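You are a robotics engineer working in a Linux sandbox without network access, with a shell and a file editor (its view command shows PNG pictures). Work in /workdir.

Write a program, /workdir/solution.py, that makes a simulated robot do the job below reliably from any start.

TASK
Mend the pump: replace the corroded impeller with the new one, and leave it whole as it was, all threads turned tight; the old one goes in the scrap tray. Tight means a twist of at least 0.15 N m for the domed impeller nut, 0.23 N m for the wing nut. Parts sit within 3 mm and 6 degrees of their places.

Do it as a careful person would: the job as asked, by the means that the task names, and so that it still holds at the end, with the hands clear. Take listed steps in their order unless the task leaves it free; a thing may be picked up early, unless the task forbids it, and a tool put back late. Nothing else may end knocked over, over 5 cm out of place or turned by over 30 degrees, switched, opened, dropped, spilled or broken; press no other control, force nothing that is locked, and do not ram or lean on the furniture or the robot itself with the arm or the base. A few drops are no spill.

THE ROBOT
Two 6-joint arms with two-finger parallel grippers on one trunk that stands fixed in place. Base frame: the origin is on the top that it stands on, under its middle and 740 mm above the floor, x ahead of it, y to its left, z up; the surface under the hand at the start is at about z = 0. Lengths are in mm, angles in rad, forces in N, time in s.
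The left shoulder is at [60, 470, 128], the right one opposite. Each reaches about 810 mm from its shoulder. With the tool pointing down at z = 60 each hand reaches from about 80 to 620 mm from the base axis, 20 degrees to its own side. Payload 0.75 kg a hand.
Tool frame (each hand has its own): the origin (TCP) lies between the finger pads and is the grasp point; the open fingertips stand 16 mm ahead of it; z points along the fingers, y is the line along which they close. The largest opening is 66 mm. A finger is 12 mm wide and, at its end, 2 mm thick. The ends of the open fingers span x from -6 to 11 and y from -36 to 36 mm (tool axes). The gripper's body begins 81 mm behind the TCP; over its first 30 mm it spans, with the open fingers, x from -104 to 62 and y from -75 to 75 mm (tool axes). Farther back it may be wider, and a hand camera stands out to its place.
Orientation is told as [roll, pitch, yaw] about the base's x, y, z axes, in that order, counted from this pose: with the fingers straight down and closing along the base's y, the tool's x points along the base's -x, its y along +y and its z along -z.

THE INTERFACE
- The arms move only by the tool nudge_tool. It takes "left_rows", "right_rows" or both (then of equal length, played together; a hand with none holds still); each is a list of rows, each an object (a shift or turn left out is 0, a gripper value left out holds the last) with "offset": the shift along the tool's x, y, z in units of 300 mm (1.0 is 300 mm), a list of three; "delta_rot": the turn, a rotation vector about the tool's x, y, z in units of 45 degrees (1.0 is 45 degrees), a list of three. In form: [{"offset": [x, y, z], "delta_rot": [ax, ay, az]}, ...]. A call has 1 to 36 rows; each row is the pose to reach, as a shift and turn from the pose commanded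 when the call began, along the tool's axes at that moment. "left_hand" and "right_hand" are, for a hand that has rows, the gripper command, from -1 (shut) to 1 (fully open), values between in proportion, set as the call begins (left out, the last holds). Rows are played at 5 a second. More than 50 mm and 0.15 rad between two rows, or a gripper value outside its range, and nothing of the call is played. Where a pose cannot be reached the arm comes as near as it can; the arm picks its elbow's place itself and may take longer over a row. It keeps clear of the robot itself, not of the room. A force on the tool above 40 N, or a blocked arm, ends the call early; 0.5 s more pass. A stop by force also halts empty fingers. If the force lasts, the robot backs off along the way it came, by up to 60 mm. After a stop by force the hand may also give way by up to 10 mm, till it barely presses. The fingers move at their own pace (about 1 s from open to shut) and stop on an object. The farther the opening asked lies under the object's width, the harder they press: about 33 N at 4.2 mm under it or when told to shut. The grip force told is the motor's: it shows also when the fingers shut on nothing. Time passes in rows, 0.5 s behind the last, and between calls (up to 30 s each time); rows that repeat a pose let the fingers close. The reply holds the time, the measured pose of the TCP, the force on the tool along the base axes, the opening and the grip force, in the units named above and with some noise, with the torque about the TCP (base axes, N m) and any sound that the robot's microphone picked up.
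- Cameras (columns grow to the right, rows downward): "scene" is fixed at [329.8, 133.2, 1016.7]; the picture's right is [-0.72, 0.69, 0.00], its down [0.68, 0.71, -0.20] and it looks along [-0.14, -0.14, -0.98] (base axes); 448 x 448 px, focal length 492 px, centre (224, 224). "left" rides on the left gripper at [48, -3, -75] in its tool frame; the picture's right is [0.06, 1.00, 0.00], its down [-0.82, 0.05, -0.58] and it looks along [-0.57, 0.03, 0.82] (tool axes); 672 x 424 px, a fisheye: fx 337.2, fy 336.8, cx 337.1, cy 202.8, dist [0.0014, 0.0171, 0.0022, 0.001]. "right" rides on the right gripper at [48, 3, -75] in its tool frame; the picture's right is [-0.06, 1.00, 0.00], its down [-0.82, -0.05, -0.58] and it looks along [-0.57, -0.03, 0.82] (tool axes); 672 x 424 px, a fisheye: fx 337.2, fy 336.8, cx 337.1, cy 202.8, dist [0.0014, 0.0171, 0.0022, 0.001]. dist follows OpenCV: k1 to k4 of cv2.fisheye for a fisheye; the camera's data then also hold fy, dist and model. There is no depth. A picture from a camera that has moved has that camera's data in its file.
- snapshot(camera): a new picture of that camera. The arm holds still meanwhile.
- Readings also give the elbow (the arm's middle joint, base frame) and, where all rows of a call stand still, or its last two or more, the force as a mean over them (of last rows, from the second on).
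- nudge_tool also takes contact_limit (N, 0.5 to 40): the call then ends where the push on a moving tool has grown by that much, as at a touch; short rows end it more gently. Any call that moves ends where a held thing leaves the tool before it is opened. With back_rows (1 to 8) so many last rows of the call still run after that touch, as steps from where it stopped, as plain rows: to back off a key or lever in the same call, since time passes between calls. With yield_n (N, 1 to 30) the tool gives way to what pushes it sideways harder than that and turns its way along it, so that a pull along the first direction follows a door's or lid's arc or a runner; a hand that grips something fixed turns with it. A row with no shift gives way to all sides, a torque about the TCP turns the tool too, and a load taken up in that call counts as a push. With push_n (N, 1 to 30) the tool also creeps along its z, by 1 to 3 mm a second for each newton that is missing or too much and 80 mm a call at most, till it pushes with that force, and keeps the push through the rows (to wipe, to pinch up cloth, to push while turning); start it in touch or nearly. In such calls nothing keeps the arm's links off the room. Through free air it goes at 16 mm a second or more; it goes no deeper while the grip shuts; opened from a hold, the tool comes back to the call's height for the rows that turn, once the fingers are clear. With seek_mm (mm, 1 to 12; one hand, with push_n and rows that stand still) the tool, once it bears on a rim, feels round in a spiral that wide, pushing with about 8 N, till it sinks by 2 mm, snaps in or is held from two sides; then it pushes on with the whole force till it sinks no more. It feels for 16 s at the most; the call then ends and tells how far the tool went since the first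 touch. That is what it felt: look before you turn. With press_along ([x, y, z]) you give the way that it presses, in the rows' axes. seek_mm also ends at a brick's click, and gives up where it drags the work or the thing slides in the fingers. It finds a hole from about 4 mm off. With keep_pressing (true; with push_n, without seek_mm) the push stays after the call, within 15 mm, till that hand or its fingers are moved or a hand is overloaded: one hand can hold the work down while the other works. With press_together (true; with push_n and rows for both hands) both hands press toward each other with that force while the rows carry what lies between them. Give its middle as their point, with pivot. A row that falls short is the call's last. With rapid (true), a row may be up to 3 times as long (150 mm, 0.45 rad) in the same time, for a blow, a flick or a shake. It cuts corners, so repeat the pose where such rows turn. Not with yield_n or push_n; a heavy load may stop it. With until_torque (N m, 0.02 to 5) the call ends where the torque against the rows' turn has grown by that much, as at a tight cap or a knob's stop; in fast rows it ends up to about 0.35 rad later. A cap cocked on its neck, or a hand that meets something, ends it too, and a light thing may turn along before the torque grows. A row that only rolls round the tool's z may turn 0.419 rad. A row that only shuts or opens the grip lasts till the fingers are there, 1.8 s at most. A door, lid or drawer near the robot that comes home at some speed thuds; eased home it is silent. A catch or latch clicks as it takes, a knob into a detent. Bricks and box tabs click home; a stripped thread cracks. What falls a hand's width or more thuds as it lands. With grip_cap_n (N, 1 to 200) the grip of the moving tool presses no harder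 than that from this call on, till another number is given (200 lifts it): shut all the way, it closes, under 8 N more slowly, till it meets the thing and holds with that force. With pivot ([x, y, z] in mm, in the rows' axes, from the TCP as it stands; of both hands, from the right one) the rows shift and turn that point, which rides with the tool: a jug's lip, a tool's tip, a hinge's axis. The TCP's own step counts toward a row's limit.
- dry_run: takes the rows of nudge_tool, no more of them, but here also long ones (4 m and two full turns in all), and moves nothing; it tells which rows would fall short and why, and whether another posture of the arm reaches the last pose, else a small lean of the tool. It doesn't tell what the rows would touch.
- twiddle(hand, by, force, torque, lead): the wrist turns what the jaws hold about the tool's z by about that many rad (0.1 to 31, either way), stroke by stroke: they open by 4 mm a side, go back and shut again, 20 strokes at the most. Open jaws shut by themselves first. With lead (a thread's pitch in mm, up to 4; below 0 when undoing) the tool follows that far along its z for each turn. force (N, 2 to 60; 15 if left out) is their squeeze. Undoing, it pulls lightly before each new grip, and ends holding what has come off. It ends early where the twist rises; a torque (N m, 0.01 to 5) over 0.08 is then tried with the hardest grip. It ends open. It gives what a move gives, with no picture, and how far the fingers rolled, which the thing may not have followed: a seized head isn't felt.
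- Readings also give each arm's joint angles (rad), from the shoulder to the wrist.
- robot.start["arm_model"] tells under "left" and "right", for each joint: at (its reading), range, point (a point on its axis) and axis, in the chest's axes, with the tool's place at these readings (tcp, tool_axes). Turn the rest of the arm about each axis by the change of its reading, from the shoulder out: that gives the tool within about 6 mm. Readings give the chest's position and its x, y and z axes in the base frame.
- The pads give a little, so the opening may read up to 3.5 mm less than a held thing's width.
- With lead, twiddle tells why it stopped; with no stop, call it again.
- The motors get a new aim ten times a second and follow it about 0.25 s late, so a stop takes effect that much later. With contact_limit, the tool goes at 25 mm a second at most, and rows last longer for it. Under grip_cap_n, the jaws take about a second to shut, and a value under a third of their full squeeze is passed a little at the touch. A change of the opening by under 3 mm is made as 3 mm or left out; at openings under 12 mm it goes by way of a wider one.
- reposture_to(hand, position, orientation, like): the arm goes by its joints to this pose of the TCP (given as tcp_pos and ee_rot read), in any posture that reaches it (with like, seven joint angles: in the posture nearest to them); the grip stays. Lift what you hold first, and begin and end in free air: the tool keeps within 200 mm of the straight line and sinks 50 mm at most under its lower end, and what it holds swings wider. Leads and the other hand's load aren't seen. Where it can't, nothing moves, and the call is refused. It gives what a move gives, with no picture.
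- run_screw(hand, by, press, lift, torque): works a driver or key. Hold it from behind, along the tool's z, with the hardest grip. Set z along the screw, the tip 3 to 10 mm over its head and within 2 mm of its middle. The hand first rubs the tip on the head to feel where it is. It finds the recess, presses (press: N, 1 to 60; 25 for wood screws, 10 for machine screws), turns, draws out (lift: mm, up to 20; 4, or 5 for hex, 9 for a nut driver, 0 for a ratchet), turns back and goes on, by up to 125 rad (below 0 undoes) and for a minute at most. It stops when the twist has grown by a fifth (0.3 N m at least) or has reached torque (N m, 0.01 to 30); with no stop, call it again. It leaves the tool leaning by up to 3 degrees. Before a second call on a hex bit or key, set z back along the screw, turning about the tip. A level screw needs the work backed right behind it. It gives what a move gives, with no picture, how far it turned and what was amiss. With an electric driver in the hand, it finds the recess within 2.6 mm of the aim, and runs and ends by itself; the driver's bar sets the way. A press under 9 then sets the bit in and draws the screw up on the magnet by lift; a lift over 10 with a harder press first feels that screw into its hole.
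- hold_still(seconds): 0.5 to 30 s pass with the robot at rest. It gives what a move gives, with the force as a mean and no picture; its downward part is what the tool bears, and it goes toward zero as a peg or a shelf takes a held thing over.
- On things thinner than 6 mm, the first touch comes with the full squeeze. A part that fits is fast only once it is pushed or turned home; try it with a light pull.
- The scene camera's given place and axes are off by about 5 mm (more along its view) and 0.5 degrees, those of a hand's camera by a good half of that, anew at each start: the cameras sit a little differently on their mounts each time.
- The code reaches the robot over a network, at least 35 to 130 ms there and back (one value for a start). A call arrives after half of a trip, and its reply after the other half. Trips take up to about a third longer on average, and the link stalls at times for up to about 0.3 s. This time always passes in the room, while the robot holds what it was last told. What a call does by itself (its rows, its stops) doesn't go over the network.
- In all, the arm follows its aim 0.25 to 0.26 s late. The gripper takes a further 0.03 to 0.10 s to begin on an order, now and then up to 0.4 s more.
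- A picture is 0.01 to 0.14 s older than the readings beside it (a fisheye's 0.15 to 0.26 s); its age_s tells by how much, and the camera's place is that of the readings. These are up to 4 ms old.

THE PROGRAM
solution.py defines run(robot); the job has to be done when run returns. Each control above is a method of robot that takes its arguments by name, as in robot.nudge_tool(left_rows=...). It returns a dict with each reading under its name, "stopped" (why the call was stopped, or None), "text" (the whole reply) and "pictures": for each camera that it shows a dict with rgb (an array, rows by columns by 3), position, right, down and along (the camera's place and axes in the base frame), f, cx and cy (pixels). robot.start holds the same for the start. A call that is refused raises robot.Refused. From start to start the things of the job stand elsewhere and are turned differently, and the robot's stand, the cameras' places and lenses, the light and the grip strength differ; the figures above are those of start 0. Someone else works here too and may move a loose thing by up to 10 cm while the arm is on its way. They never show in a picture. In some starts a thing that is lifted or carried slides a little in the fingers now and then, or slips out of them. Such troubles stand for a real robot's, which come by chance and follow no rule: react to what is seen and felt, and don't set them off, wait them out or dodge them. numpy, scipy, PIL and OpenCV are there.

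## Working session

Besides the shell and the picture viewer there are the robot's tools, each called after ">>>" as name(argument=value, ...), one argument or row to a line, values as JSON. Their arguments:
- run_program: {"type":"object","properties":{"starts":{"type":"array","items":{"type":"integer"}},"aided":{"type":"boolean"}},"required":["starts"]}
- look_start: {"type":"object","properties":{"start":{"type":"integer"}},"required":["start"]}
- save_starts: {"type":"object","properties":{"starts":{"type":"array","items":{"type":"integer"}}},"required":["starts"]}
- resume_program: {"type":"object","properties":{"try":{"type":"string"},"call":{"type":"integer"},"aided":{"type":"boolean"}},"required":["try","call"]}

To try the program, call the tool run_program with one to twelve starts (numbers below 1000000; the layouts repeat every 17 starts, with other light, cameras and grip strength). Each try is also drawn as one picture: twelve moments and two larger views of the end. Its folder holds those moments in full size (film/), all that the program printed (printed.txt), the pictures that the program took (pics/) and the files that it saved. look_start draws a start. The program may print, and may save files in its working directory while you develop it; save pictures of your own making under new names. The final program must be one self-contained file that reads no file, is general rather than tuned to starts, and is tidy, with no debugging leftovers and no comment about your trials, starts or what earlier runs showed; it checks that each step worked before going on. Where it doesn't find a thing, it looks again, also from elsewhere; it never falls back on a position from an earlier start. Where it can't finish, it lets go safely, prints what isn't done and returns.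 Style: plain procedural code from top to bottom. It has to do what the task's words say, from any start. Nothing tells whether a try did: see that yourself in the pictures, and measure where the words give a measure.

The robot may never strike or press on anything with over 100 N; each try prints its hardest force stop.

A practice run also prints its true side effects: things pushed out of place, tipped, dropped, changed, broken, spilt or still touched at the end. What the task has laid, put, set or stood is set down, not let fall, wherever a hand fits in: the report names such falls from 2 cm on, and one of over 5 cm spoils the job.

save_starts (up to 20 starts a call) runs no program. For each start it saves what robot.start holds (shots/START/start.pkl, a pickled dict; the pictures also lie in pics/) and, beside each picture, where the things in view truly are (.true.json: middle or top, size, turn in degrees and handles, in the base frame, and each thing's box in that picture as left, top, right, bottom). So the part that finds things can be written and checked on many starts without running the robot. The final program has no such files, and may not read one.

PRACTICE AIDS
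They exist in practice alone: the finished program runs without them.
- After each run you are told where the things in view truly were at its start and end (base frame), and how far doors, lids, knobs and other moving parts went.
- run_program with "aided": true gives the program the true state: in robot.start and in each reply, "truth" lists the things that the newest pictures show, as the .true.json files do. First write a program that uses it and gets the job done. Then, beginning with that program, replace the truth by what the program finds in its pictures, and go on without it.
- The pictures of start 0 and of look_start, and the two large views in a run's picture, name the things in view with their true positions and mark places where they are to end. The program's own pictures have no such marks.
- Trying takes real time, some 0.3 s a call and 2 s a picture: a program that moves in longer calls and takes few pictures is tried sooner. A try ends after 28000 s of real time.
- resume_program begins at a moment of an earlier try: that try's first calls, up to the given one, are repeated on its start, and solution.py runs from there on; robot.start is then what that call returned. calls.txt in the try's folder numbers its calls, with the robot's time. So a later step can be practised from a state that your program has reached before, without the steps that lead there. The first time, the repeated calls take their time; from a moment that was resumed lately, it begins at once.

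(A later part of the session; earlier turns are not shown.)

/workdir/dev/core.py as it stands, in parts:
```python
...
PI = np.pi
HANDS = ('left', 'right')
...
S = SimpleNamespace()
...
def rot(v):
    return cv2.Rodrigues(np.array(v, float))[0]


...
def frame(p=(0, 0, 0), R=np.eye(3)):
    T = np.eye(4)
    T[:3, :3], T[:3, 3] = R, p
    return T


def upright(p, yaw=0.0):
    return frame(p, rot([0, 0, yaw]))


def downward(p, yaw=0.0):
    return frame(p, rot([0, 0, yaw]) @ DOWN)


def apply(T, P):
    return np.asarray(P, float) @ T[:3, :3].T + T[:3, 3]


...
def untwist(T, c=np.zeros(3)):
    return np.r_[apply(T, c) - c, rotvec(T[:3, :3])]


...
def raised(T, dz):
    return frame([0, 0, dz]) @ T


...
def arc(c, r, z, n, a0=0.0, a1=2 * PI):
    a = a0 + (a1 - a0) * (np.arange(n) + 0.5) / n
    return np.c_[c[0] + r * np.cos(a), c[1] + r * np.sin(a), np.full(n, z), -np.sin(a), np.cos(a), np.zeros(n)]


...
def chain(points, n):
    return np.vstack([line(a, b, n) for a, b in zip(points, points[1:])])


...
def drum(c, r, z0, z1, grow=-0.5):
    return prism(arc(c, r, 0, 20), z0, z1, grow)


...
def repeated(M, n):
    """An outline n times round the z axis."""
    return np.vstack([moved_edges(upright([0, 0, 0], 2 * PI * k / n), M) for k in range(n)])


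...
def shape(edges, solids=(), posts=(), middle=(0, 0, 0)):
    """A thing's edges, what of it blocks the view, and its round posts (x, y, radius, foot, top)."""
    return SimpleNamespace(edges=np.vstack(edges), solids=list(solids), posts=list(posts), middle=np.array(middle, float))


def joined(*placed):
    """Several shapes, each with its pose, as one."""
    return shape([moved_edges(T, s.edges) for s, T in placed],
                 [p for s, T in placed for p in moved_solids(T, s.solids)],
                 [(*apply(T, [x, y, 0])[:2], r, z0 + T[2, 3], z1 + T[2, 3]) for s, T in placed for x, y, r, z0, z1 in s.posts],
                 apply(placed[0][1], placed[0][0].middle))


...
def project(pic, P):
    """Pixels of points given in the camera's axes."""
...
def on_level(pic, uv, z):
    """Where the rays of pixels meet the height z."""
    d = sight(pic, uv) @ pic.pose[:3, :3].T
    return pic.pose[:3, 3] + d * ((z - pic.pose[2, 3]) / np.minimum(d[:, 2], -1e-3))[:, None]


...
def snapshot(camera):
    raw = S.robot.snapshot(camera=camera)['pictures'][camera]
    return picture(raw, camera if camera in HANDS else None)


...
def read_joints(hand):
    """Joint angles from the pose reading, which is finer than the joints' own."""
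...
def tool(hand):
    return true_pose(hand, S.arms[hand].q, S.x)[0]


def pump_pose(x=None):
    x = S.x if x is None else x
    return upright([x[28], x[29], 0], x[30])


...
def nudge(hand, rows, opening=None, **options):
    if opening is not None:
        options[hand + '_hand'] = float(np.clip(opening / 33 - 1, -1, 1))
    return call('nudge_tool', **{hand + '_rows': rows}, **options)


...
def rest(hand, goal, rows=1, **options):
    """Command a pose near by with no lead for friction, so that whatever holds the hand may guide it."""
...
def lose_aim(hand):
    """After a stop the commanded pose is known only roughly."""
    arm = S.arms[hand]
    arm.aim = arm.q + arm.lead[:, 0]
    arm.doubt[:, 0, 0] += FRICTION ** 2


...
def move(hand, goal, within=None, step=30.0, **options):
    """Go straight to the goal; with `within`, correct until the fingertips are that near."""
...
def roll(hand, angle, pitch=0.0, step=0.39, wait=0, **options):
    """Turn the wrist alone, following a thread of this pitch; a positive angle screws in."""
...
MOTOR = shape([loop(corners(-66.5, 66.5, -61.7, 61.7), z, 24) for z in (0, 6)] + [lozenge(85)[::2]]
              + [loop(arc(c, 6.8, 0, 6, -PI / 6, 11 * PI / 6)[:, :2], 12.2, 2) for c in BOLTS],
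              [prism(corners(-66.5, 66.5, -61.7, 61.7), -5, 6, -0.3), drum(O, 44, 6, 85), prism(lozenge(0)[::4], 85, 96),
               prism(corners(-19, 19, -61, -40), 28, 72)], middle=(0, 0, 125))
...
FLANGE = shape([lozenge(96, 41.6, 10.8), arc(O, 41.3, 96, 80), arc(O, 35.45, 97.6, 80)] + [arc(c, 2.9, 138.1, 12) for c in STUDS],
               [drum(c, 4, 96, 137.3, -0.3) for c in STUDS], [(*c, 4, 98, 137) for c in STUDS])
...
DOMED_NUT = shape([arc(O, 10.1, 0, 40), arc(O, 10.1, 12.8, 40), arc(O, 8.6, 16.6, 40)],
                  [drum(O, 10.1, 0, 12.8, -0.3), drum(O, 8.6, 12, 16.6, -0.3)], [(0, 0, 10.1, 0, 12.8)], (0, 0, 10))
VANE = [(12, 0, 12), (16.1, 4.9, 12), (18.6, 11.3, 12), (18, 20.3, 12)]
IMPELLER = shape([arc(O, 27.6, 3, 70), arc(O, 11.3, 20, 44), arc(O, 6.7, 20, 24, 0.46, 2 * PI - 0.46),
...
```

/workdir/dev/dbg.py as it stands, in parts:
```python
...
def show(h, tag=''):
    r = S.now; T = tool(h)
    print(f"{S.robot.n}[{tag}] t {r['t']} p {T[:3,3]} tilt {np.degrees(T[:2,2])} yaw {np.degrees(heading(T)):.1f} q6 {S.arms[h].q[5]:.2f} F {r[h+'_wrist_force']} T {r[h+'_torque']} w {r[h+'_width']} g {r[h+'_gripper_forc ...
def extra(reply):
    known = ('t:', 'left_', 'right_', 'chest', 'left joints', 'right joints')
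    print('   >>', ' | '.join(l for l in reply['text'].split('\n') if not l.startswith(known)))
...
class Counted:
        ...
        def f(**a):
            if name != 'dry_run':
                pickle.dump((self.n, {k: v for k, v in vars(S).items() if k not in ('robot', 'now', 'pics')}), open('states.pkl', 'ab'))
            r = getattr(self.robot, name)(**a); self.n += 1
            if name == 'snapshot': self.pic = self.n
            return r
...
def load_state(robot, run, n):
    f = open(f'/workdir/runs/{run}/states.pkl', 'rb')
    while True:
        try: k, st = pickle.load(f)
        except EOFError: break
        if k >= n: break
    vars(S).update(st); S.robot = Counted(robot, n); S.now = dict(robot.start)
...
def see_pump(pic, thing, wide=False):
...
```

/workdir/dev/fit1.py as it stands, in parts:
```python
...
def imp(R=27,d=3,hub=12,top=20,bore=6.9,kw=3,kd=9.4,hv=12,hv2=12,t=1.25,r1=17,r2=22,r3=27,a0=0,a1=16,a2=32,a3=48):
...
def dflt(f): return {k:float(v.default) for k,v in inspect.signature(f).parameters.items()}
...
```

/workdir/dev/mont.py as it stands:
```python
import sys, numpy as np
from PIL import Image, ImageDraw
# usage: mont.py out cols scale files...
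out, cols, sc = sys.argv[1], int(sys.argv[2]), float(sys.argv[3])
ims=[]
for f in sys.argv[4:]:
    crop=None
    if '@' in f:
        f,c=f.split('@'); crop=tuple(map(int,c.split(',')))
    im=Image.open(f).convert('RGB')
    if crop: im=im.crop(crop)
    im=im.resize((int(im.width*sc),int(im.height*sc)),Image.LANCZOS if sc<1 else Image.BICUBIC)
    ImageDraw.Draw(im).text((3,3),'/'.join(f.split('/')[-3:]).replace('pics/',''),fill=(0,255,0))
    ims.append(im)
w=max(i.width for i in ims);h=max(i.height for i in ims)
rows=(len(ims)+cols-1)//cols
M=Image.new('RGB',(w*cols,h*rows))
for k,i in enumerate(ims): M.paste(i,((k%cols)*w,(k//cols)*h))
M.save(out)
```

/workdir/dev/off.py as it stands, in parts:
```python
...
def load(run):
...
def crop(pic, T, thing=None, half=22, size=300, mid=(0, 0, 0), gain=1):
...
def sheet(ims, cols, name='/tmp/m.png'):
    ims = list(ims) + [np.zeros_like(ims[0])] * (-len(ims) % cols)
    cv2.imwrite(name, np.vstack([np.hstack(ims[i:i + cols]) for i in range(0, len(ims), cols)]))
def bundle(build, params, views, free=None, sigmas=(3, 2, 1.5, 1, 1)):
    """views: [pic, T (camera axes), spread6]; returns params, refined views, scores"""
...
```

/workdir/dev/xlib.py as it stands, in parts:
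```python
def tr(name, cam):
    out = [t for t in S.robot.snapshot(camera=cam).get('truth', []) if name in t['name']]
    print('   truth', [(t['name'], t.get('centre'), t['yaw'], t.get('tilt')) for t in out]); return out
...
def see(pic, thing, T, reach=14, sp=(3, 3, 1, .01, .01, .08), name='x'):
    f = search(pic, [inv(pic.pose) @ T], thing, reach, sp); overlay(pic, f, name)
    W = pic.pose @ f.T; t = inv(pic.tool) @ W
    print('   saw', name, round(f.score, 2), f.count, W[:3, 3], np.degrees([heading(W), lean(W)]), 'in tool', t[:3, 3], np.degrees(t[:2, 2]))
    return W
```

>>> resume_program(
  try="015_start6",
  call=354,
  aided=true,
)

```text
start 6: the program ran to its end; ended at 711 s after 55 calls; force stops 0; side effects: none; picture: runs/017_start6/film.png
truly, at the start (base frame, mm): new impeller middle [174.0, -48.0, 10.0], turned 167.0 degrees; blue pump casing middle [172.0, 70.0, 125.0], turned -90.0 degrees; domed impeller nut middle [160.0, 70.0, 136.0], turned -90.0 degrees; wing nut middle [160.0, 128.0, 138.0], turned -90.0 degrees; wing nut middle [160.0, 12.0, 138.0], turned -90.0 degrees; scrap top [111.0, -201.0, 4.0], turned -68.0 degrees; pump leaflet middle [416.0, 44.0, 133.0], turned -89.0 degrees; twenty tooth gear middle [400.0, 350.0, 10.0], turned -82.0 degrees; scrap tray middle [111.0, -201.0, 16.0], turned -68.0 degrees
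truly, at the end (base frame, mm): new impeller middle [160.0, 70.0, 117.0], turned -85.0 degrees; blue pump casing middle [196.0, 273.0, 29.0], turned -90.0 degrees; domed impeller nut middle [15.0, 179.0, 10.0], turned -92.0 degrees; wing nut middle [36.0, 232.0, 11.0], turned -100.0 degrees; wing nut middle [87.0, 198.0, 11.0], turned -100.0 degrees; corroded impeller middle [-66.0, 249.0, 10.0], turned -90.0 degrees; scrap top [111.0, -201.0, 4.0], turned -68.0 degrees; pump leaflet middle [416.0, 44.0, 133.0], turned -89.0 degrees; scrap tray middle [111.0, -201.0, 16.0], turned -68.0 degrees; twenty tooth gear middle [400.0, 350.0, 10.0], turned -82.0 degrees
1  0.22 29.51] [-0.44  0.3 ]
374[grip] t 663.0 p [196.35 -86.89  29.5 ] tilt [-0.07  0.05] yaw -89.8 q6 -0.16 F [0.2, -0.4, -0.9] T [0.03, 0.03, 0.02] w 22.3 g 32.1 
   saw imp 0.57 158 [196.37 -87.94   1.34] [161.63   0.38] in tool [-1.08  0.17 28.35] [-0.4   0.14]
   saw held 0.63 161 [167.26  17.76 161.01] [162.02   0.77] in tool [-0.79  0.05 27.96] [-0.79  0.66]
   truth [('new impeller', [167.0, 20.0, 171.0], 168.0, 1)]
   saw held 0.57 166 [161.04  68.6  152.07] [-90.23   0.6 ] in tool [ 0.24  0.2  26.96] [-0.22  0.93]
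pump fit 0.62 276 [ 0.31 -0.25 -0.34 -0.03  0.12  0.08]
   truth [('new impeller', [160.0, 71.0, 161.0], -85.0, 1)]
386[over] t 677.2 p [161.22  68.77 156.25] tilt [0.   0.95] yaw 17.5 q6 1.71 F [-0.4, 0.1, -0.4] T [0.02, -0.03, 0.04] w 22.3 g 31.9 
   saw held 0.57 165 [162.16  68.98 128.41] [-91.8   0.8] in tool [-0.63 -0.31 27.8 ] [-0.38  0.11]
   truth [('new impeller', [160.0, 71.0, 139.0], -85.0, 1)]
pump fit 0.65 269 [ 0.49 -0.15 -0.36  0.05  0.15  0.11]
[[  1.    -0.    -0.    -0.28]
 [  0.     1.     0.     0.  ]
 [  0.    -0.     1.   129.22]
 [  0.     0.     0.     1.  ]]
389[push] t 680.3 p [161.07  67.72 148.  ] tilt [-0.18  0.35] yaw 17.4 q6 1.70 F [-1.1, 0.5, -0.1] T [-0.1, 0.06, -0.01] w 22.3 g 31.9 stopped in row 10 (left hand): the force on the tool changed by as muc
[  1.05  -0.35 120.98]
   truth [('new impeller', [160.0, 70.0, 131.0], -85.0, 0)]
391[seek] t 683.6 p [160.7   67.97 134.76] tilt [-0.21  0.64] yaw 17.3 q6 1.70 F [-0.6, 0.8, 4.1] T [0.02, 0.06, -0.01] w 22.3 g 32.3 stopped in row 3 (left hand): it sank and bears again, or is held from
   >> the left tool went since the first touch: [-0.2, -0.1, -13.5] | stopped in row 3 (left hand): it sank and bears again, or is held from two sides; the commanded pose is now the measured one
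   truth [('new impeller', [160.0, 70.0, 117.0], -85.0, 0)]
393[push] t 685.3 p [160.48  68.58 134.83] tilt [-0.01  0.74] yaw 17.5 q6 1.71 F [0.2, -1.4, -2.6] T [-0.12, -0.03, 0.0] w 22.3 g 31.6 stopped in row 4 (left hand): the force on the tool changed by as much
[  0.    -0.87 107.81]
   truth [('new impeller', [160.0, 70.0, 117.0], -85.0, 0)]
pump fit 0.64 437 [ 0.5  -0.13  0.02 -0.03  0.11  0.11]
   truth [('new impeller', [160.0, 70.0, 117.0], -85.0, 0)]
pump fit 0.68 382 [ 0.18 -0.3  -0.05  0.09  0.07 -0.05]
pump fit 0.73 326 [ 0.12 -0.15 -0.33 -0.01 -0.05 -0.11]
pump fit 0.72 378 [ 0.04  0.39  0.06 -0.22 -0.04  0.09]
pump fit 0.71 340 [ 0.1  -0.16 -0.14  0.04  0.03 -0.03]
```

```bash
cd /workdir; cat runs/017_start6/printed.txt | head -20; ls runs/017_start6; python dev/mont.py /tmp/m.png 3 0.5 $(ls runs/017_start6/ov_*imp.jpg runs/017_start6/ov_*held.jpg | head -9)
```

```text
pump fit 0.7 482 [-0.06  0.17 -0.27 -0.32 -0.01  0.08]
   saw imp 0.56 235 [196.41 -87.1   -0.22] [168.51   0.45] in tool [-0.8  -5.45 90.63] [-0.27  0.39]
   saw imp 0.49 227 [196.71 -86.33   0.24] [168.76   0.15] in tool [-10.81  -5.36  63.9 ] [0.16 0.21]
   saw imp 0.51 224 [196.24 -87.28   0.01] [163.76   0.32] in tool [-10.13  -4.92  51.27] [-0.59  0.32]
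372[down] t 661.1 p [196.15 -87.18  29.52] tilt [-0.06 -0.07] yaw -89.8 q6 -0.16 F [0.6, -1.7, 0.8] T [0.05, -0.03, 0.06] w 45.0 g 0.1 
   saw imp 0.54 215 [196.28 -87.21   0.25] [161.8    0.44] in tool [-0.01  0.22 29.51] [-0.44  0.3 ]
374[grip] t 663.0 p [196.35 -86.89  29.5 ] tilt [-0.07  0.05] yaw -89.8 q6 -0.16 F [0.2, -0.4, -0.9] T [0.03, 0.03, 0.02] w 22.3 g 32.1 
   saw imp 0.57 158 [196.37 -87.94   1.34] [161.63   0.38] in tool [-1.08  0.17 28.35] [-0.4   0.14]
   saw held 0.63 161 [167.26  17.76 161.01] [162.02   0.77] in tool [-0.79  0.05 27.96] [-0.79  0.66]
   truth [('new impeller', [167.0, 20.0, 171.0], 168.0, 1)]
   saw held 0.57 166 [161.04  68.6  152.07] [-90.23   0.6 ] in tool [ 0.24  0.2  26.96] [-0.22  0.93]
pump fit 0.62 276 [ 0.31 -0.25 -0.34 -0.03  0.12  0.08]
   truth [('new impeller', [160.0, 71.0, 161.0], -85.0, 1)]
386[over] t 677.2 p [161.22  68.77 156.25] tilt [0.   0.95] yaw 17.5 q6 1.71 F [-0.4, 0.1, -0.4] T [0.02, -0.03, 0.04] w 22.3 g 31.9 
   saw held 0.57 165 [162.16  68.98 128.41] [-91.8   0.8] in tool [-0.63 -0.31 27.8 ] [-0.38  0.11]
   truth [('new impeller', [160.0, 71.0, 139.0], -85.0, 1)]
pump fit 0.65 269 [ 0.49 -0.15 -0.36  0.05  0.15  0.11]
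[[  1.    -0.    -0.    -0.28]
 [  0.     1.     0.     0.  ]
 [  0.    -0.     1.   129.22]
arms.pkl
calls.txt
film
film.png
ov_000_pump.jpg
ov_001_imp.jpg
ov_002_imp.jpg
ov_003_imp.jpg
ov_004_imp.jpg
ov_005_imp.jpg
ov_006_held.jpg
ov_007_held.jpg
ov_007_pump.jpg
ov_008_held.jpg
ov_008_pump.jpg
ov_009_pump.jpg
ov_010_pump.jpg
ov_011_pump.jpg
ov_012_pump.jpg
ov_013_pump.jpg
pics
pics.pkl
printed.txt
solution.py
states.pkl
```

View /tmp/m.png

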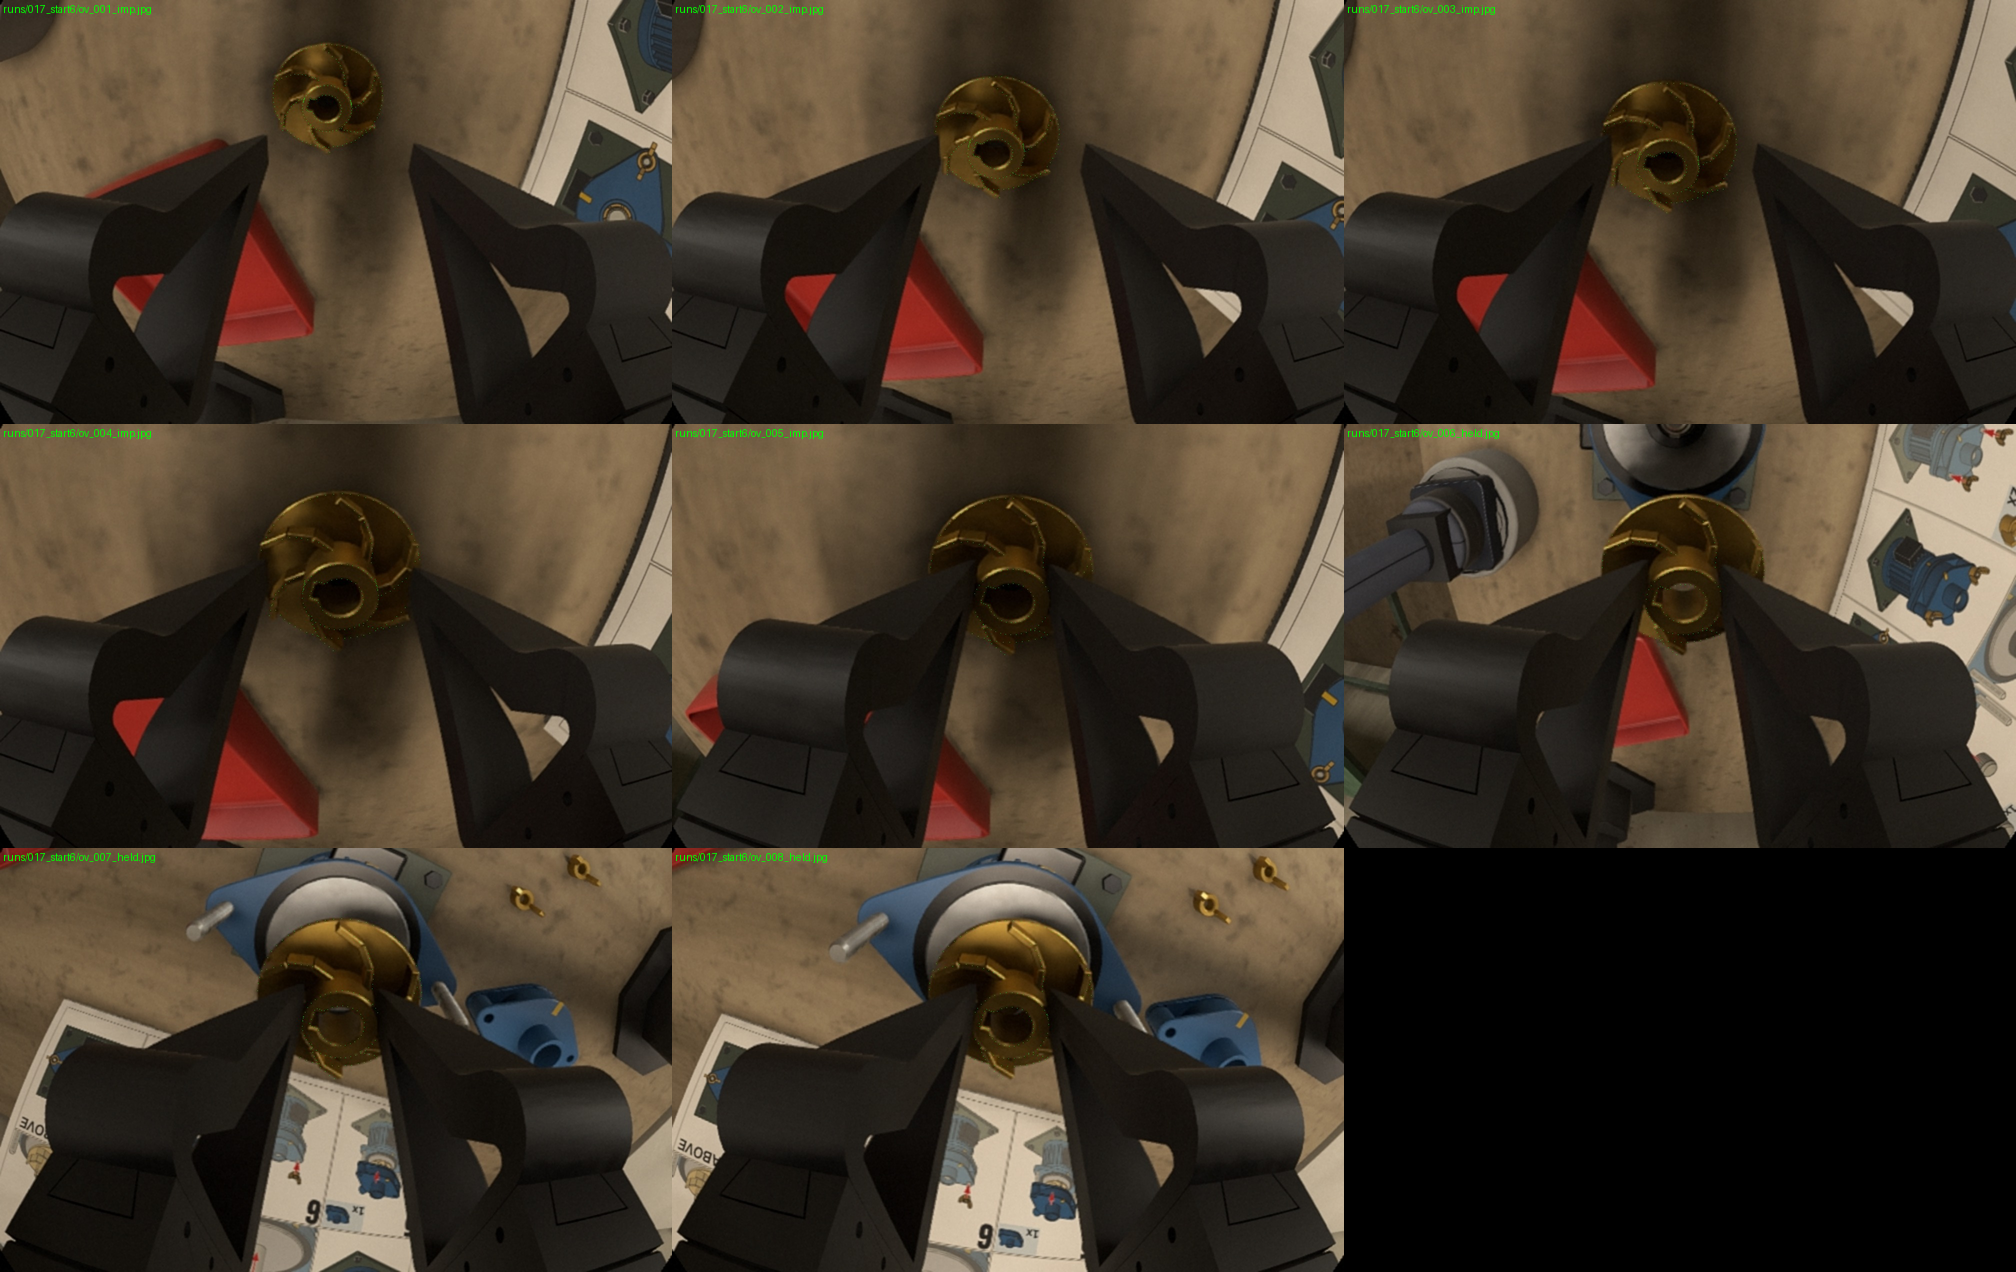

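```bash
cd /workdir/dev; cat > /tmp/a.py <<'E'
import sys; sys.path.insert(0,'/workdir/dev')
from off import *
P=load('017')
ims=[]
for n in (1,2,4):
    p=P[n]; T=inv(p.pose)@upright([196.3,-87.2,0],np.radians(167))
    ims.append(crop(p,T,None,34,600,(0,0,12),1.8))
for n in (10,11,12):
    p=P[n]; T=inv(p.pose)@pump_pose(p.x)@upright([0,0,107],np.radians(5))
    ims.append(crop(p,T,None,34,600,(0,0,12),1.5))
sheet(ims,3)
E
python /tmp/a.py
```

```text
(no output)
```

View /tmp/m.png

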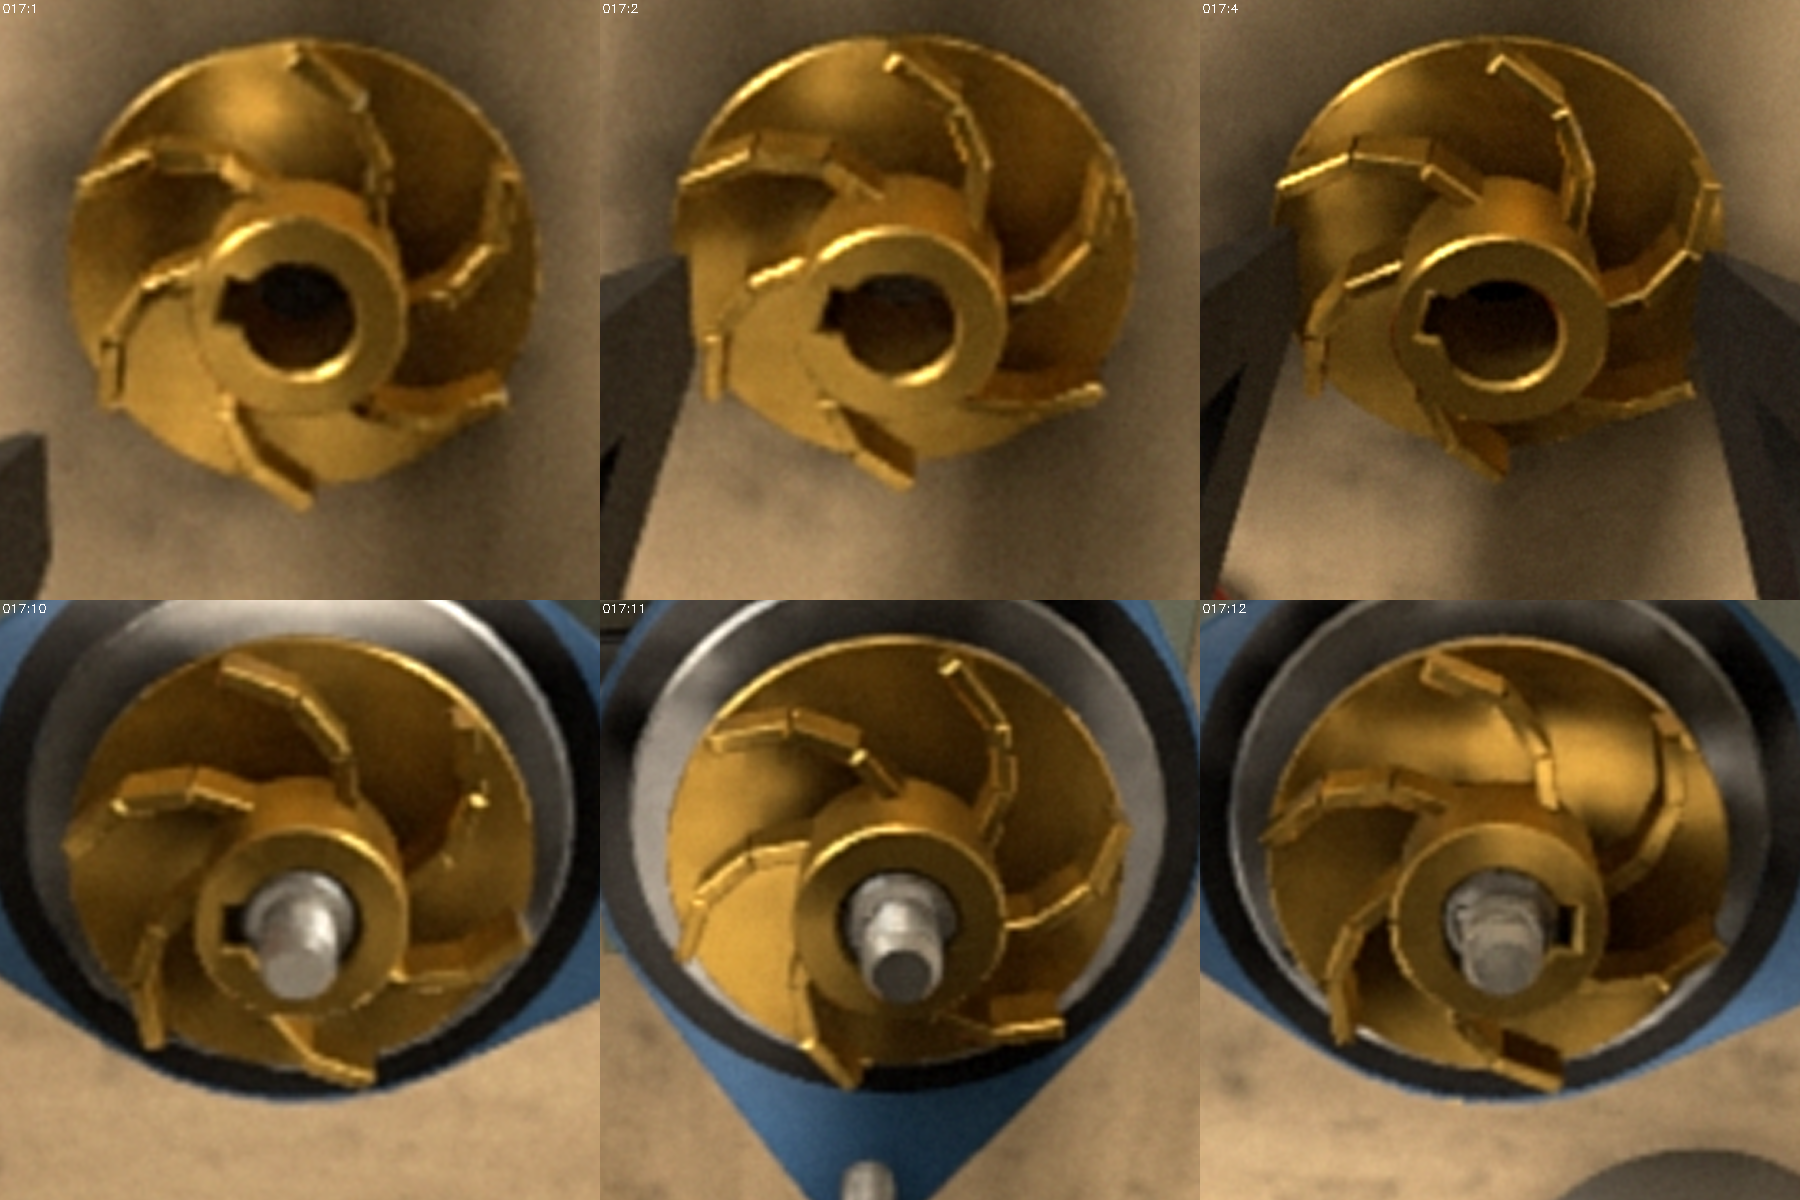

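```bash
cd /workdir/dev; cat > /tmp/a.py <<'E'
import sys; sys.path.insert(0,'/workdir/dev')
from off import *
P=load('017')
p=P[4]; W=upright([196.3,-87.2,0],np.radians(167)); T=inv(p.pose)@W
c=apply(T,(0,0,12)); uv=project(p,c)[0]; k=600/(2*34*p.f[0]/norm(c))
def px(q): return (np.array(q,float)-[1200,0]-300)/k+uv
V={'hub':[(1480,199),(1607,303),(1400,266)],'k1':[(1428,170),(1585,178),(1348,283)],'k2':[(1352,160),(1558,115),(1695,250),(1622,408),(1447,440),(1315,335)],'end':[(1279,188),(1493,68),(1712,186),(1690,390),(1497,476),(1312,395)]}
for z in (9,10,11,12,13):
  print(z)
  for n,q in V.items():
    X=apply(inv(W),on_level(p,px(q),z)); print('  ',n,np.hypot(X[:,0],X[:,1]),np.degrees(np.arctan2(X[:,1],X[:,0]))%60)
X=apply(inv(W),on_level(p,px([(1432,292),(1420,338),(1440,344),(1450,297)]),20));print(X)
E
python /tmp/a.py
```

```text
9
   hub [11.34 12.74 11.81] [57.88  7.91  2.37]
   k1 [16.58 16.54 17.66] [14.89 12.46 14.02]
   k2 [22.68 21.79 23.01 22.91 22.87 23.08] [31.93 30.29 29.56 29.08 29.55 32.09]
   end [27.78 26.09 27.   27.8  27.79 27.83] [48.91 48.31 45.7  46.01 46.04 48.87]
10
   hub [11.73 12.53 11.83] [57.43 10.22 59.97]
   k1 [16.87 16.8  17.52] [14.09 13.46 12.35]
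   k2 [22.82 22.05 22.88 22.29 22.15 22.72] [31.03 30.68 30.82 29.96 29.14 30.83]
   end [27.75 26.34 26.97 27.25 26.99 27.28] [47.98 48.29 46.67 46.93 46.01 47.95]
11
   hub [12.12 12.35 11.88] [57.01 12.61 57.58]
   k1 [17.16 17.05 17.4 ] [13.31 14.44 10.65]
   k2 [22.96 22.32 22.77 21.68 21.43 22.37] [30.14 31.07 32.09 30.88 28.7  29.54]
   end [27.72 26.58 26.95 26.71 26.2  26.74] [47.05 48.28 47.63 47.88 45.98 46.99]
12
   hub [12.51 12.18 11.94] [56.62 15.06 55.22]
   k1 [17.45 17.32 17.28] [12.57 15.39  8.92]
   k2 [23.11 22.59 22.67 21.08 20.71 22.04] [29.26 31.45 33.37 31.86 28.23 28.21]
   end [27.7  26.83 26.93 26.17 25.4  26.21] [46.11 48.27 48.59 48.88 45.95 46.  ]
13
   hub [12.9  12.04 12.03] [56.25 17.58 52.89]
   k1 [17.75 17.58 17.19] [11.84 16.31  7.18]
   k2 [23.27 22.86 22.58 20.48 19.99 21.71] [28.39 31.82 34.66 32.89 27.73 26.84]
   end [27.69 27.07 26.93 25.65 24.6  25.69] [45.18 48.25 49.56 49.92 45.91 44.96]
[[ 8.28 -2.96 20.  ]
 [ 8.11  2.73 20.  ]
 [ 5.87  2.85 20.  ]
 [ 6.34 -2.91 20.  ]]
```

```bash
cd /workdir/dev; cat > fit3.py <<'E'
from fit1 import *
P.update({p.name:p for p in load('017')})
def imp2(R=27.8,d=2.5,hub=11.3,top=20,bore=6.6,kw=2.7,kd=8.4,hv=10,t=.9,r1=17,r2=22.4,r3=27.1,a0=-1,a1=13.5,a2=30.4,a3=47.4):
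    return imp(R,d,hub,top,bore,kw,kd,hv,hv,t,r1,r2,r3,a0,a1,a2,a3)
sp=np.array([.7,.7,.5,.004,.004,.005])
V=[[P[n],inv(P[n].pose)@upright([196.3,-87.2,0],np.radians(167)),sp] for n in '017:1 017:2 017:3 017:4'.split()]
V+=[[P[n],inv(P[n].pose)@pump_pose(P[n].x)@upright([0,0,107],np.radians(5)),sp] for n in '017:10 017:11 017:12 017:13'.split()]
prm,Ts=bundle(imp2,dflt(imp2),V,sigmas=(2,2,1.5,1,1,1)); th=imp2(**prm)
for v,T in zip(V,Ts): print(untwist(inv(v[1])@T,th.middle)*[1,1,1,57,57,57])
sheet([crop(v[0],T,th,33,450,th.middle,1.5) for v,T in zip(V,Ts)],4)
E
python fit3.py
```

```text
{'R': 27.54, 'd': 3.09, 'hub': 11.2, 'top': 20.43, 'bore': 6.74, 'kw': 3.01, 'kd': 8.4, 'hv': 10.32, 't': 1.2, 'r1': 17.09, 'r2': 22.78, 'r3': 26.63, 'a0': 1.14, 'a1': 14.7, 'a2': 31.31, 'a3': 47.36}
scores [0.57 0.52 0.59 0.62 0.53 0.58 0.55 0.6 ]
[ 0.15 -0.02 -0.1  -0.03  0.01 -0.02]
[ 0.04 -0.13 -0.32 -0.03 -0.09  0.03]
[ 0.28  0.18 -0.05  0.   -0.09 -0.07]
[ 0.01 -0.02  0.16  0.04 -0.06 -0.13]
[ 0.06 -0.1   0.23  0.03 -0.01 -0.02]
[-0.03 -0.42  0.02 -0.04  0.03  0.04]
[ 0.08  0.05 -0.13 -0.04  0.09  0.05]
[-0.21 -0.16  0.2   0.03  0.06  0.09]
```

View /tmp/m.png

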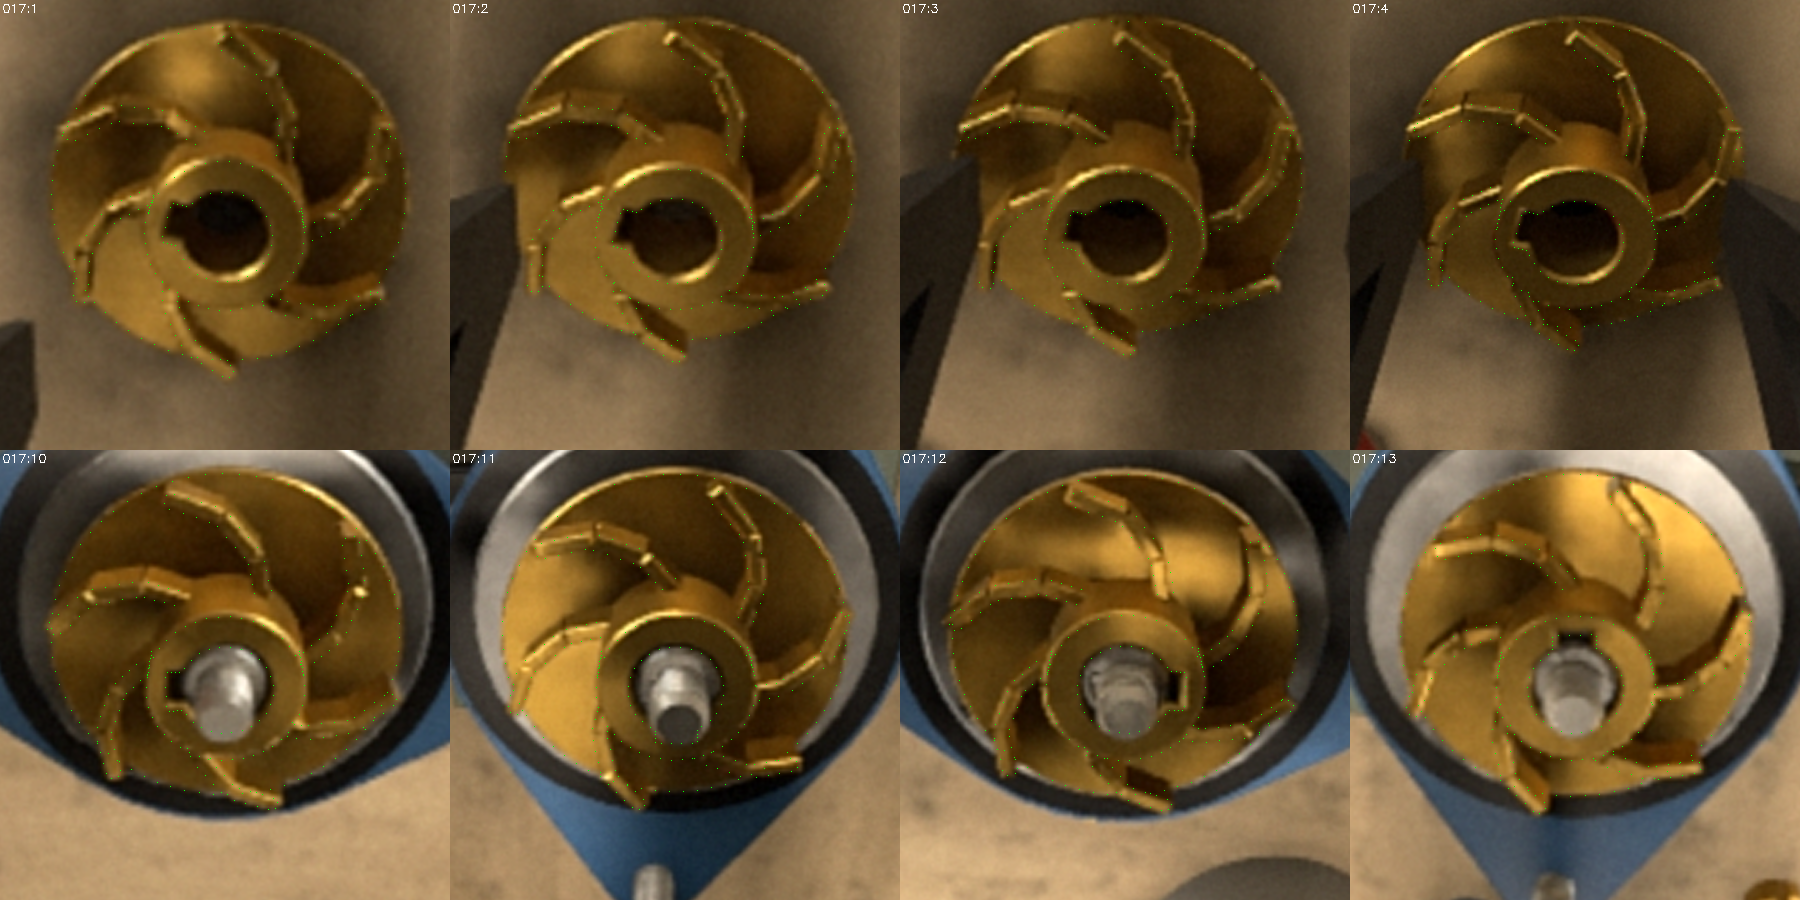

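```bash
cd /workdir; python - <<'E'
s=open('dev/core.py').read()
i=s.index('VANE = [')
s=s[:i]+'''VANE = np.array([(12.0, 0.25, 10.3), (16.55, 4.35, 10.3), (19.45, 11.85, 10.3), (18.05, 19.6, 10.3)])
KEYWAY = chain([(6, 3, 20.3), (8.4, 3, 20.3), (8.4, -3, 20.3), (6, -3, 20.3)], 4)
IMPELLER = shape([arc(O, 27.55, 3, 70), arc(O, 11.2, 20.3, 44), arc(O, 6.7, 20.3, 24, 0.46, 2 * PI - 0.46), KEYWAY]
                 + [repeated(chain(VANE, 4) + s * np.pad(np.cross(chain(VANE, 4)[:, 3:], [0, 0, 1.2]), ((0, 0), (0, 3))), 6) for s in (-1, 1)],
                 [drum(O, 11.2, 0, 20.3, -0.3), drum(O, 27.55, 0, 3, -0.3)], [(0, 0, 11.2, 10, 20)], (0, 0, 15))
'''
open('dev/core.py','w').write(s)
E
tail -4 runs/017_start6/calls.txt | cut -c1-200
cat > dev/x10.py <<'E'
def screw_on(h, opening, pitch, tq):
    T0 = tool(h)
    for k in range(20):
        r = roll(h, PI, pitch, step=.2 if k < 1 or k > 10 else .39, until_torque=tq); show(h, f'st{k + 1}'); 
        if r['stopped']: extra(r); break
        if k == 0:
            T = tool(h); move(h, raised(T, 3), ); show(h, f'pull {tool(h)[2, 3] - T[2, 3]:.1f}')
            rest(h, raised(T0, -pitch / 2 * (k + 1)) @ frame(R=rot([0, 0, PI])), 2)
        roll(h, -PI, wait=3, opening=opening)
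        if k < 2: snapshot(h); tr('nut', h)
        rest(h, raised(T0, -pitch / 2 * (k + 1)), 5, opening=0); show(h, 'grip')
    return T0
def run(robot):
    load_state(robot, '017_start6', 408)
    for h in HANDS: S.arms[h].q = read_joints(h)
    h = 'left'; S.tag = 'dome'
    OPEN = joined((MOTOR, frame()), (FLANGE, frame()))
    c = pump_pose()[:3, 3]
    move(h, downward(c + [0, 0, 200], 0), opening=36)
    N = upright([19, 179, 0])
    move(h, downward([19, 179, 200], -.5)); move(h, downward([19, 179, 55], -.5) @ frame([8, 0, 0]), within=1); W = see(snapshot(h), DOMED_NUT, N, name='dome')
    G = downward([*W[:2, 3], 19.5], -.5)
    move(h, G, within=.7, step=8); show(h, 'down'); W = see(snapshot(h), DOMED_NUT, N, name='dome')
    rest(h, G, 5, opening=0); show(h, 'grip'); W = see(snapshot(h), DOMED_NUT, W, name='dome'); held = inv(tool(h)) @ upright(W[:3, 3])
    move(h, raised(G, 170)); move(h, downward(c + [0, 0, 190], 0))
    W = see(snapshot(h), DOMED_NUT, tool(h) @ held, sp=(2, 2, 2, .03, .03, .001), name='held'); held = inv(tool(h)) @ W
    off = apply(held, [0, 0, 0]); print('off', off)
    seat = lambda z: downward(c + [0, 0, z], 1.2) @ frame(-off)
    move(h, seat(145), within=.5); pic = snapshot(h)
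    W = see(pic, DOMED_NUT, tool(h) @ held, sp=(2, 2, 2, .03, .03, .001), name='held'); see_pump(pic, OPEN); tr('dome', h)
    c = pump_pose()[:3, 3]
    move(h, seat(140), within=.4, step=6); show(h, 'over'); print(apply(inv(pump_pose()) @ tool(h), off))
    r = move(h, seat(128), step=1, contact_limit=6); show(h, 'push'); print(apply(inv(pump_pose()) @ tool(h), off)); tr('dome', h)
    r = nudge(h, [{}] * 3, push_n=6, seek_mm=3); show(h, 'seek'); extra(r); lose_aim(h); print(apply(inv(pump_pose()) @ tool(h), off)); tr('dome', h)
    screw_on(h, 32, 1.25, .15); tr('dome', h)
    S.robot.hold_still(seconds=.7); show(h, 'end')
E
cat dev/core.py dev/dbg.py dev/xlib.py dev/x10.py > solution.py; python -c "import solution"; grep -n "q6\|st1\]" runs/014_start6/printed.txt | head -8
```

```text
406 706.9 s nudge_tool
407 709.3 s nudge_tool
408 709.3 s snapshot
409 710.9 s hold_still
1:180[above] t 345.0 p [162.98  69.58 170.65] tilt [-0.04 -0.05] yaw -90.1 q6 -0.18 F [0.6, -2.3, 0.7] T [0.0, 0.03, -0.03] w 36.0 g 0.0 
2:182[down] t 346.9 p [162.97  68.84 144.26] tilt [-0.12 -0.05] yaw -90.0 q6 -0.18 F [0.4, -0.9, 1.2] T [0.04, 0.03, -0.03] w 36.0 g 0.1 
3:184[grip] t 348.6 p [163.37  69.64 143.93] tilt [-0.07  0.12] yaw -90.1 q6 -0.18 F [0.3, -0.8, 0.7] T [0.03, 0.08, 0.02] w 18.7 g 31.8 
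4:185[st1] t 354.6 p [162.97  67.15 144.51] tilt [ 0.04 -0.4 ] yaw 89.5 q6 2.96 F [1.0, -4.2, -0.4] T [-0.06, -0.07, -0.03] w 18.7 g 31.7 
6:188[grip] t 359.8 p [162.94  68.56 144.93] tilt [ 0.09 -0.02] yaw -89.7 q6 -0.17 F [-0.4, -0.2, -0.4] T [0.05, 0.06, 0.05] w 18.4 g 32.4 
7:189[st2] t 362.2 p [162.96  67.95 145.37] tilt [ 0.04 -0.18] yaw 89.1 q6 2.95 F [1.6, -3.8, -5.8] T [0.01, -0.02, -0.05] w 18.4 g 31.6 
9:192[grip] t 367.2 p [162.83  69.26 145.81] tilt [0.07 0.15] yaw -89.7 q6 -0.17 F [-0.2, -0.3, 0.4] T [-0.1, 0.0, 0.04] w 18.7 g 31.7 
10:193[st3] t 369.6 p [162.64  67.56 146.28] tilt [ 0.16 -0.29] yaw 88.9 q6 2.95 F [1.6, -2.6, -0.2] T [-0.08, -0.11, -0.06] w 18.7 g 31.5 
```

>>> resume_program(
  try="017_start6",
  call=409,
  aided=true,
)

```text
start 6: the program ran to its end; ended at 861 s after 72 calls; force stops 0; side effects: pm impeller is still touched; pm nut is still touched; picture: runs/018_start6/film.png
truly, at the start (base frame, mm): new impeller middle [174.0, -48.0, 10.0], turned 167.0 degrees; blue pump casing middle [172.0, 70.0, 125.0], turned -90.0 degrees; domed impeller nut middle [160.0, 70.0, 136.0], turned -90.0 degrees; wing nut middle [160.0, 128.0, 138.0], turned -90.0 degrees; wing nut middle [160.0, 12.0, 138.0], turned -90.0 degrees; scrap top [111.0, -201.0, 4.0], turned -68.0 degrees; pump leaflet middle [416.0, 44.0, 133.0], turned -89.0 degrees; twenty tooth gear middle [400.0, 350.0, 10.0], turned -82.0 degrees; scrap tray middle [111.0, -201.0, 16.0], turned -68.0 degrees
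truly, at the end (base frame, mm): new impeller middle [160.0, 70.0, 117.0], turned -95.0 degrees; blue pump casing middle [196.0, 273.0, 29.0], turned -90.0 degrees; domed impeller nut middle [160.0, 70.0, 137.0], turned 113.0 degrees; wing nut middle [36.0, 232.0, 11.0], turned -100.0 degrees; wing nut middle [87.0, 198.0, 11.0], turned -100.0 degrees; corroded impeller middle [-66.0, 249.0, 10.0], turned -90.0 degrees; scrap top [111.0, -201.0, 4.0], turned -68.0 degrees; pump leaflet middle [416.0, 44.0, 133.0], turned -89.0 degrees; scrap tray middle [111.0, -201.0, 16.0], turned -68.0 degrees; twenty tooth gear middle [400.0, 350.0, 10.0], turned -82.0 degrees
159.77  64.17 148.02] tilt [-0.39 -1.04] yaw -110.8 q6 -0.53 F [-0.8, -10.0, 0.2] T [-0.26, 0.12, -0.01] w 18.7 g 31.8 
459[grip] t 807.7 p [162.91  71.81 147.29] tilt [-0.31  0.84] yaw 68.5 q6 2.59 F [-1.1, -0.4, 0.2] T [0.04, 0.05, -0.01] w 18.7 g 32.1 
460[st6] t 810.5 p [160.39  65.26 146.88] tilt [-0.43 -0.79] yaw -111.1 q6 -0.54 F [-1.1, -10.5, 0.1] T [-0.22, 0.13, 0.02] w 18.7 g 31.7 
462[grip] t 815.5 p [163.01  72.62 145.86] tilt [-0.24  1.  ] yaw 68.3 q6 2.58 F [-0.8, -0.1, 2.1] T [0.05, 0.01, -0.05] w 18.7 g 31.7 
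463[st7] t 818.7 p [159.98  64.77 145.59] tilt [-0.35 -0.93] yaw -111.0 q6 -0.54 F [-0.9, -12.3, -1.4] T [-0.25, 0.09, 0.03] w 18.7 g 31.5 
465[grip] t 823.8 p [163.11  72.53 145.44] tilt [-0.23  1.12] yaw 68.5 q6 2.59 F [-0.6, -0.4, -1.5] T [0.05, 0.01, -0.02] w 18.7 g 31.9 
466[st8] t 827.0 p [160.07  64.78 145.27] tilt [-0.22 -0.85] yaw -110.9 q6 -0.53 F [-0.9, -10.3, 0.4] T [-0.19, 0.1, 0.01] w 18.7 g 31.9 
468[grip] t 832.0 p [162.82  72.02 144.89] tilt [-0.4   0.93] yaw 68.5 q6 2.59 F [-0.2, 0.1, 0.8] T [-0.01, 0.03, 0.0] w 18.7 g 31.8 
469[st9] t 835.1 p [160.07  64.98 144.87] tilt [-0.21 -0.85] yaw -111.0 q6 -0.54 F [-0.6, -10.1, -0.1] T [-0.2, 0.08, 0.03] w 18.7 g 32.0 
471[grip] t 840.1 p [162.62  71.73 144.32] tilt [-0.34  0.73] yaw 68.5 q6 2.59 F [-0.5, -1.4, 2.8] T [0.1, 0.12, -0.03] w 18.7 g 32.2 
472[st10] t 843.3 p [160.29  65.48 144.19] tilt [-0.25 -0.96] yaw -110.7 q6 -0.53 F [-1.5, -10.6, -0.6] T [-0.24, 0.11, 0.01] w 18.7 g 31.8 
474[grip] t 848.4 p [162.94  72.42 143.8 ] tilt [-0.42  0.88] yaw 68.7 q6 2.59 F [-1.7, -1.1, 0.2] T [0.07, 0.09, -0.06] w 18.7 g 31.9 
475[st11] t 851.6 p [160.    64.98 143.72] tilt [-0.38 -1.04] yaw -110.9 q6 -0.54 F [-0.2, -11.4, -0.2] T [-0.23, 0.13, 0.06] w 18.7 g 31.8 
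477[grip] t 856.6 p [162.82  71.93 143.48] tilt [-0.28  0.89] yaw 68.4 q6 2.59 F [0.4, -1.8, 0.7] T [0.03, 0.04, -0.08] w 18.7 g 32.3 
478[st12] t 859.8 p [165.38  67.79 143.61] tilt [-0.02 -0.57] yaw -12.7 q6 1.17 F [0.2, -0.4, -0.1] T [0.05, 0.01, -0.1] w 18.7 g 31.8 stopped in row 8 (left hand): the torque grew by the amount asked; the
   >> stopped in row 8 (left hand): the torque grew by the amount asked; the commanded pose is now the measured one
   truth [('domed impeller nut', [160.0, 70.0, 137.0], 113.0, 0)]
480[end] t 859.8 p [165.38  67.79 143.61] tilt [-0.02 -0.57] yaw -12.7 q6 1.17 F [0.2, -0.4, -0.1] T [0.05, 0.01, -0.1] w 18.7 g 31.8 stopped in row 8 (left hand): the torque grew by the amount asked; the
```

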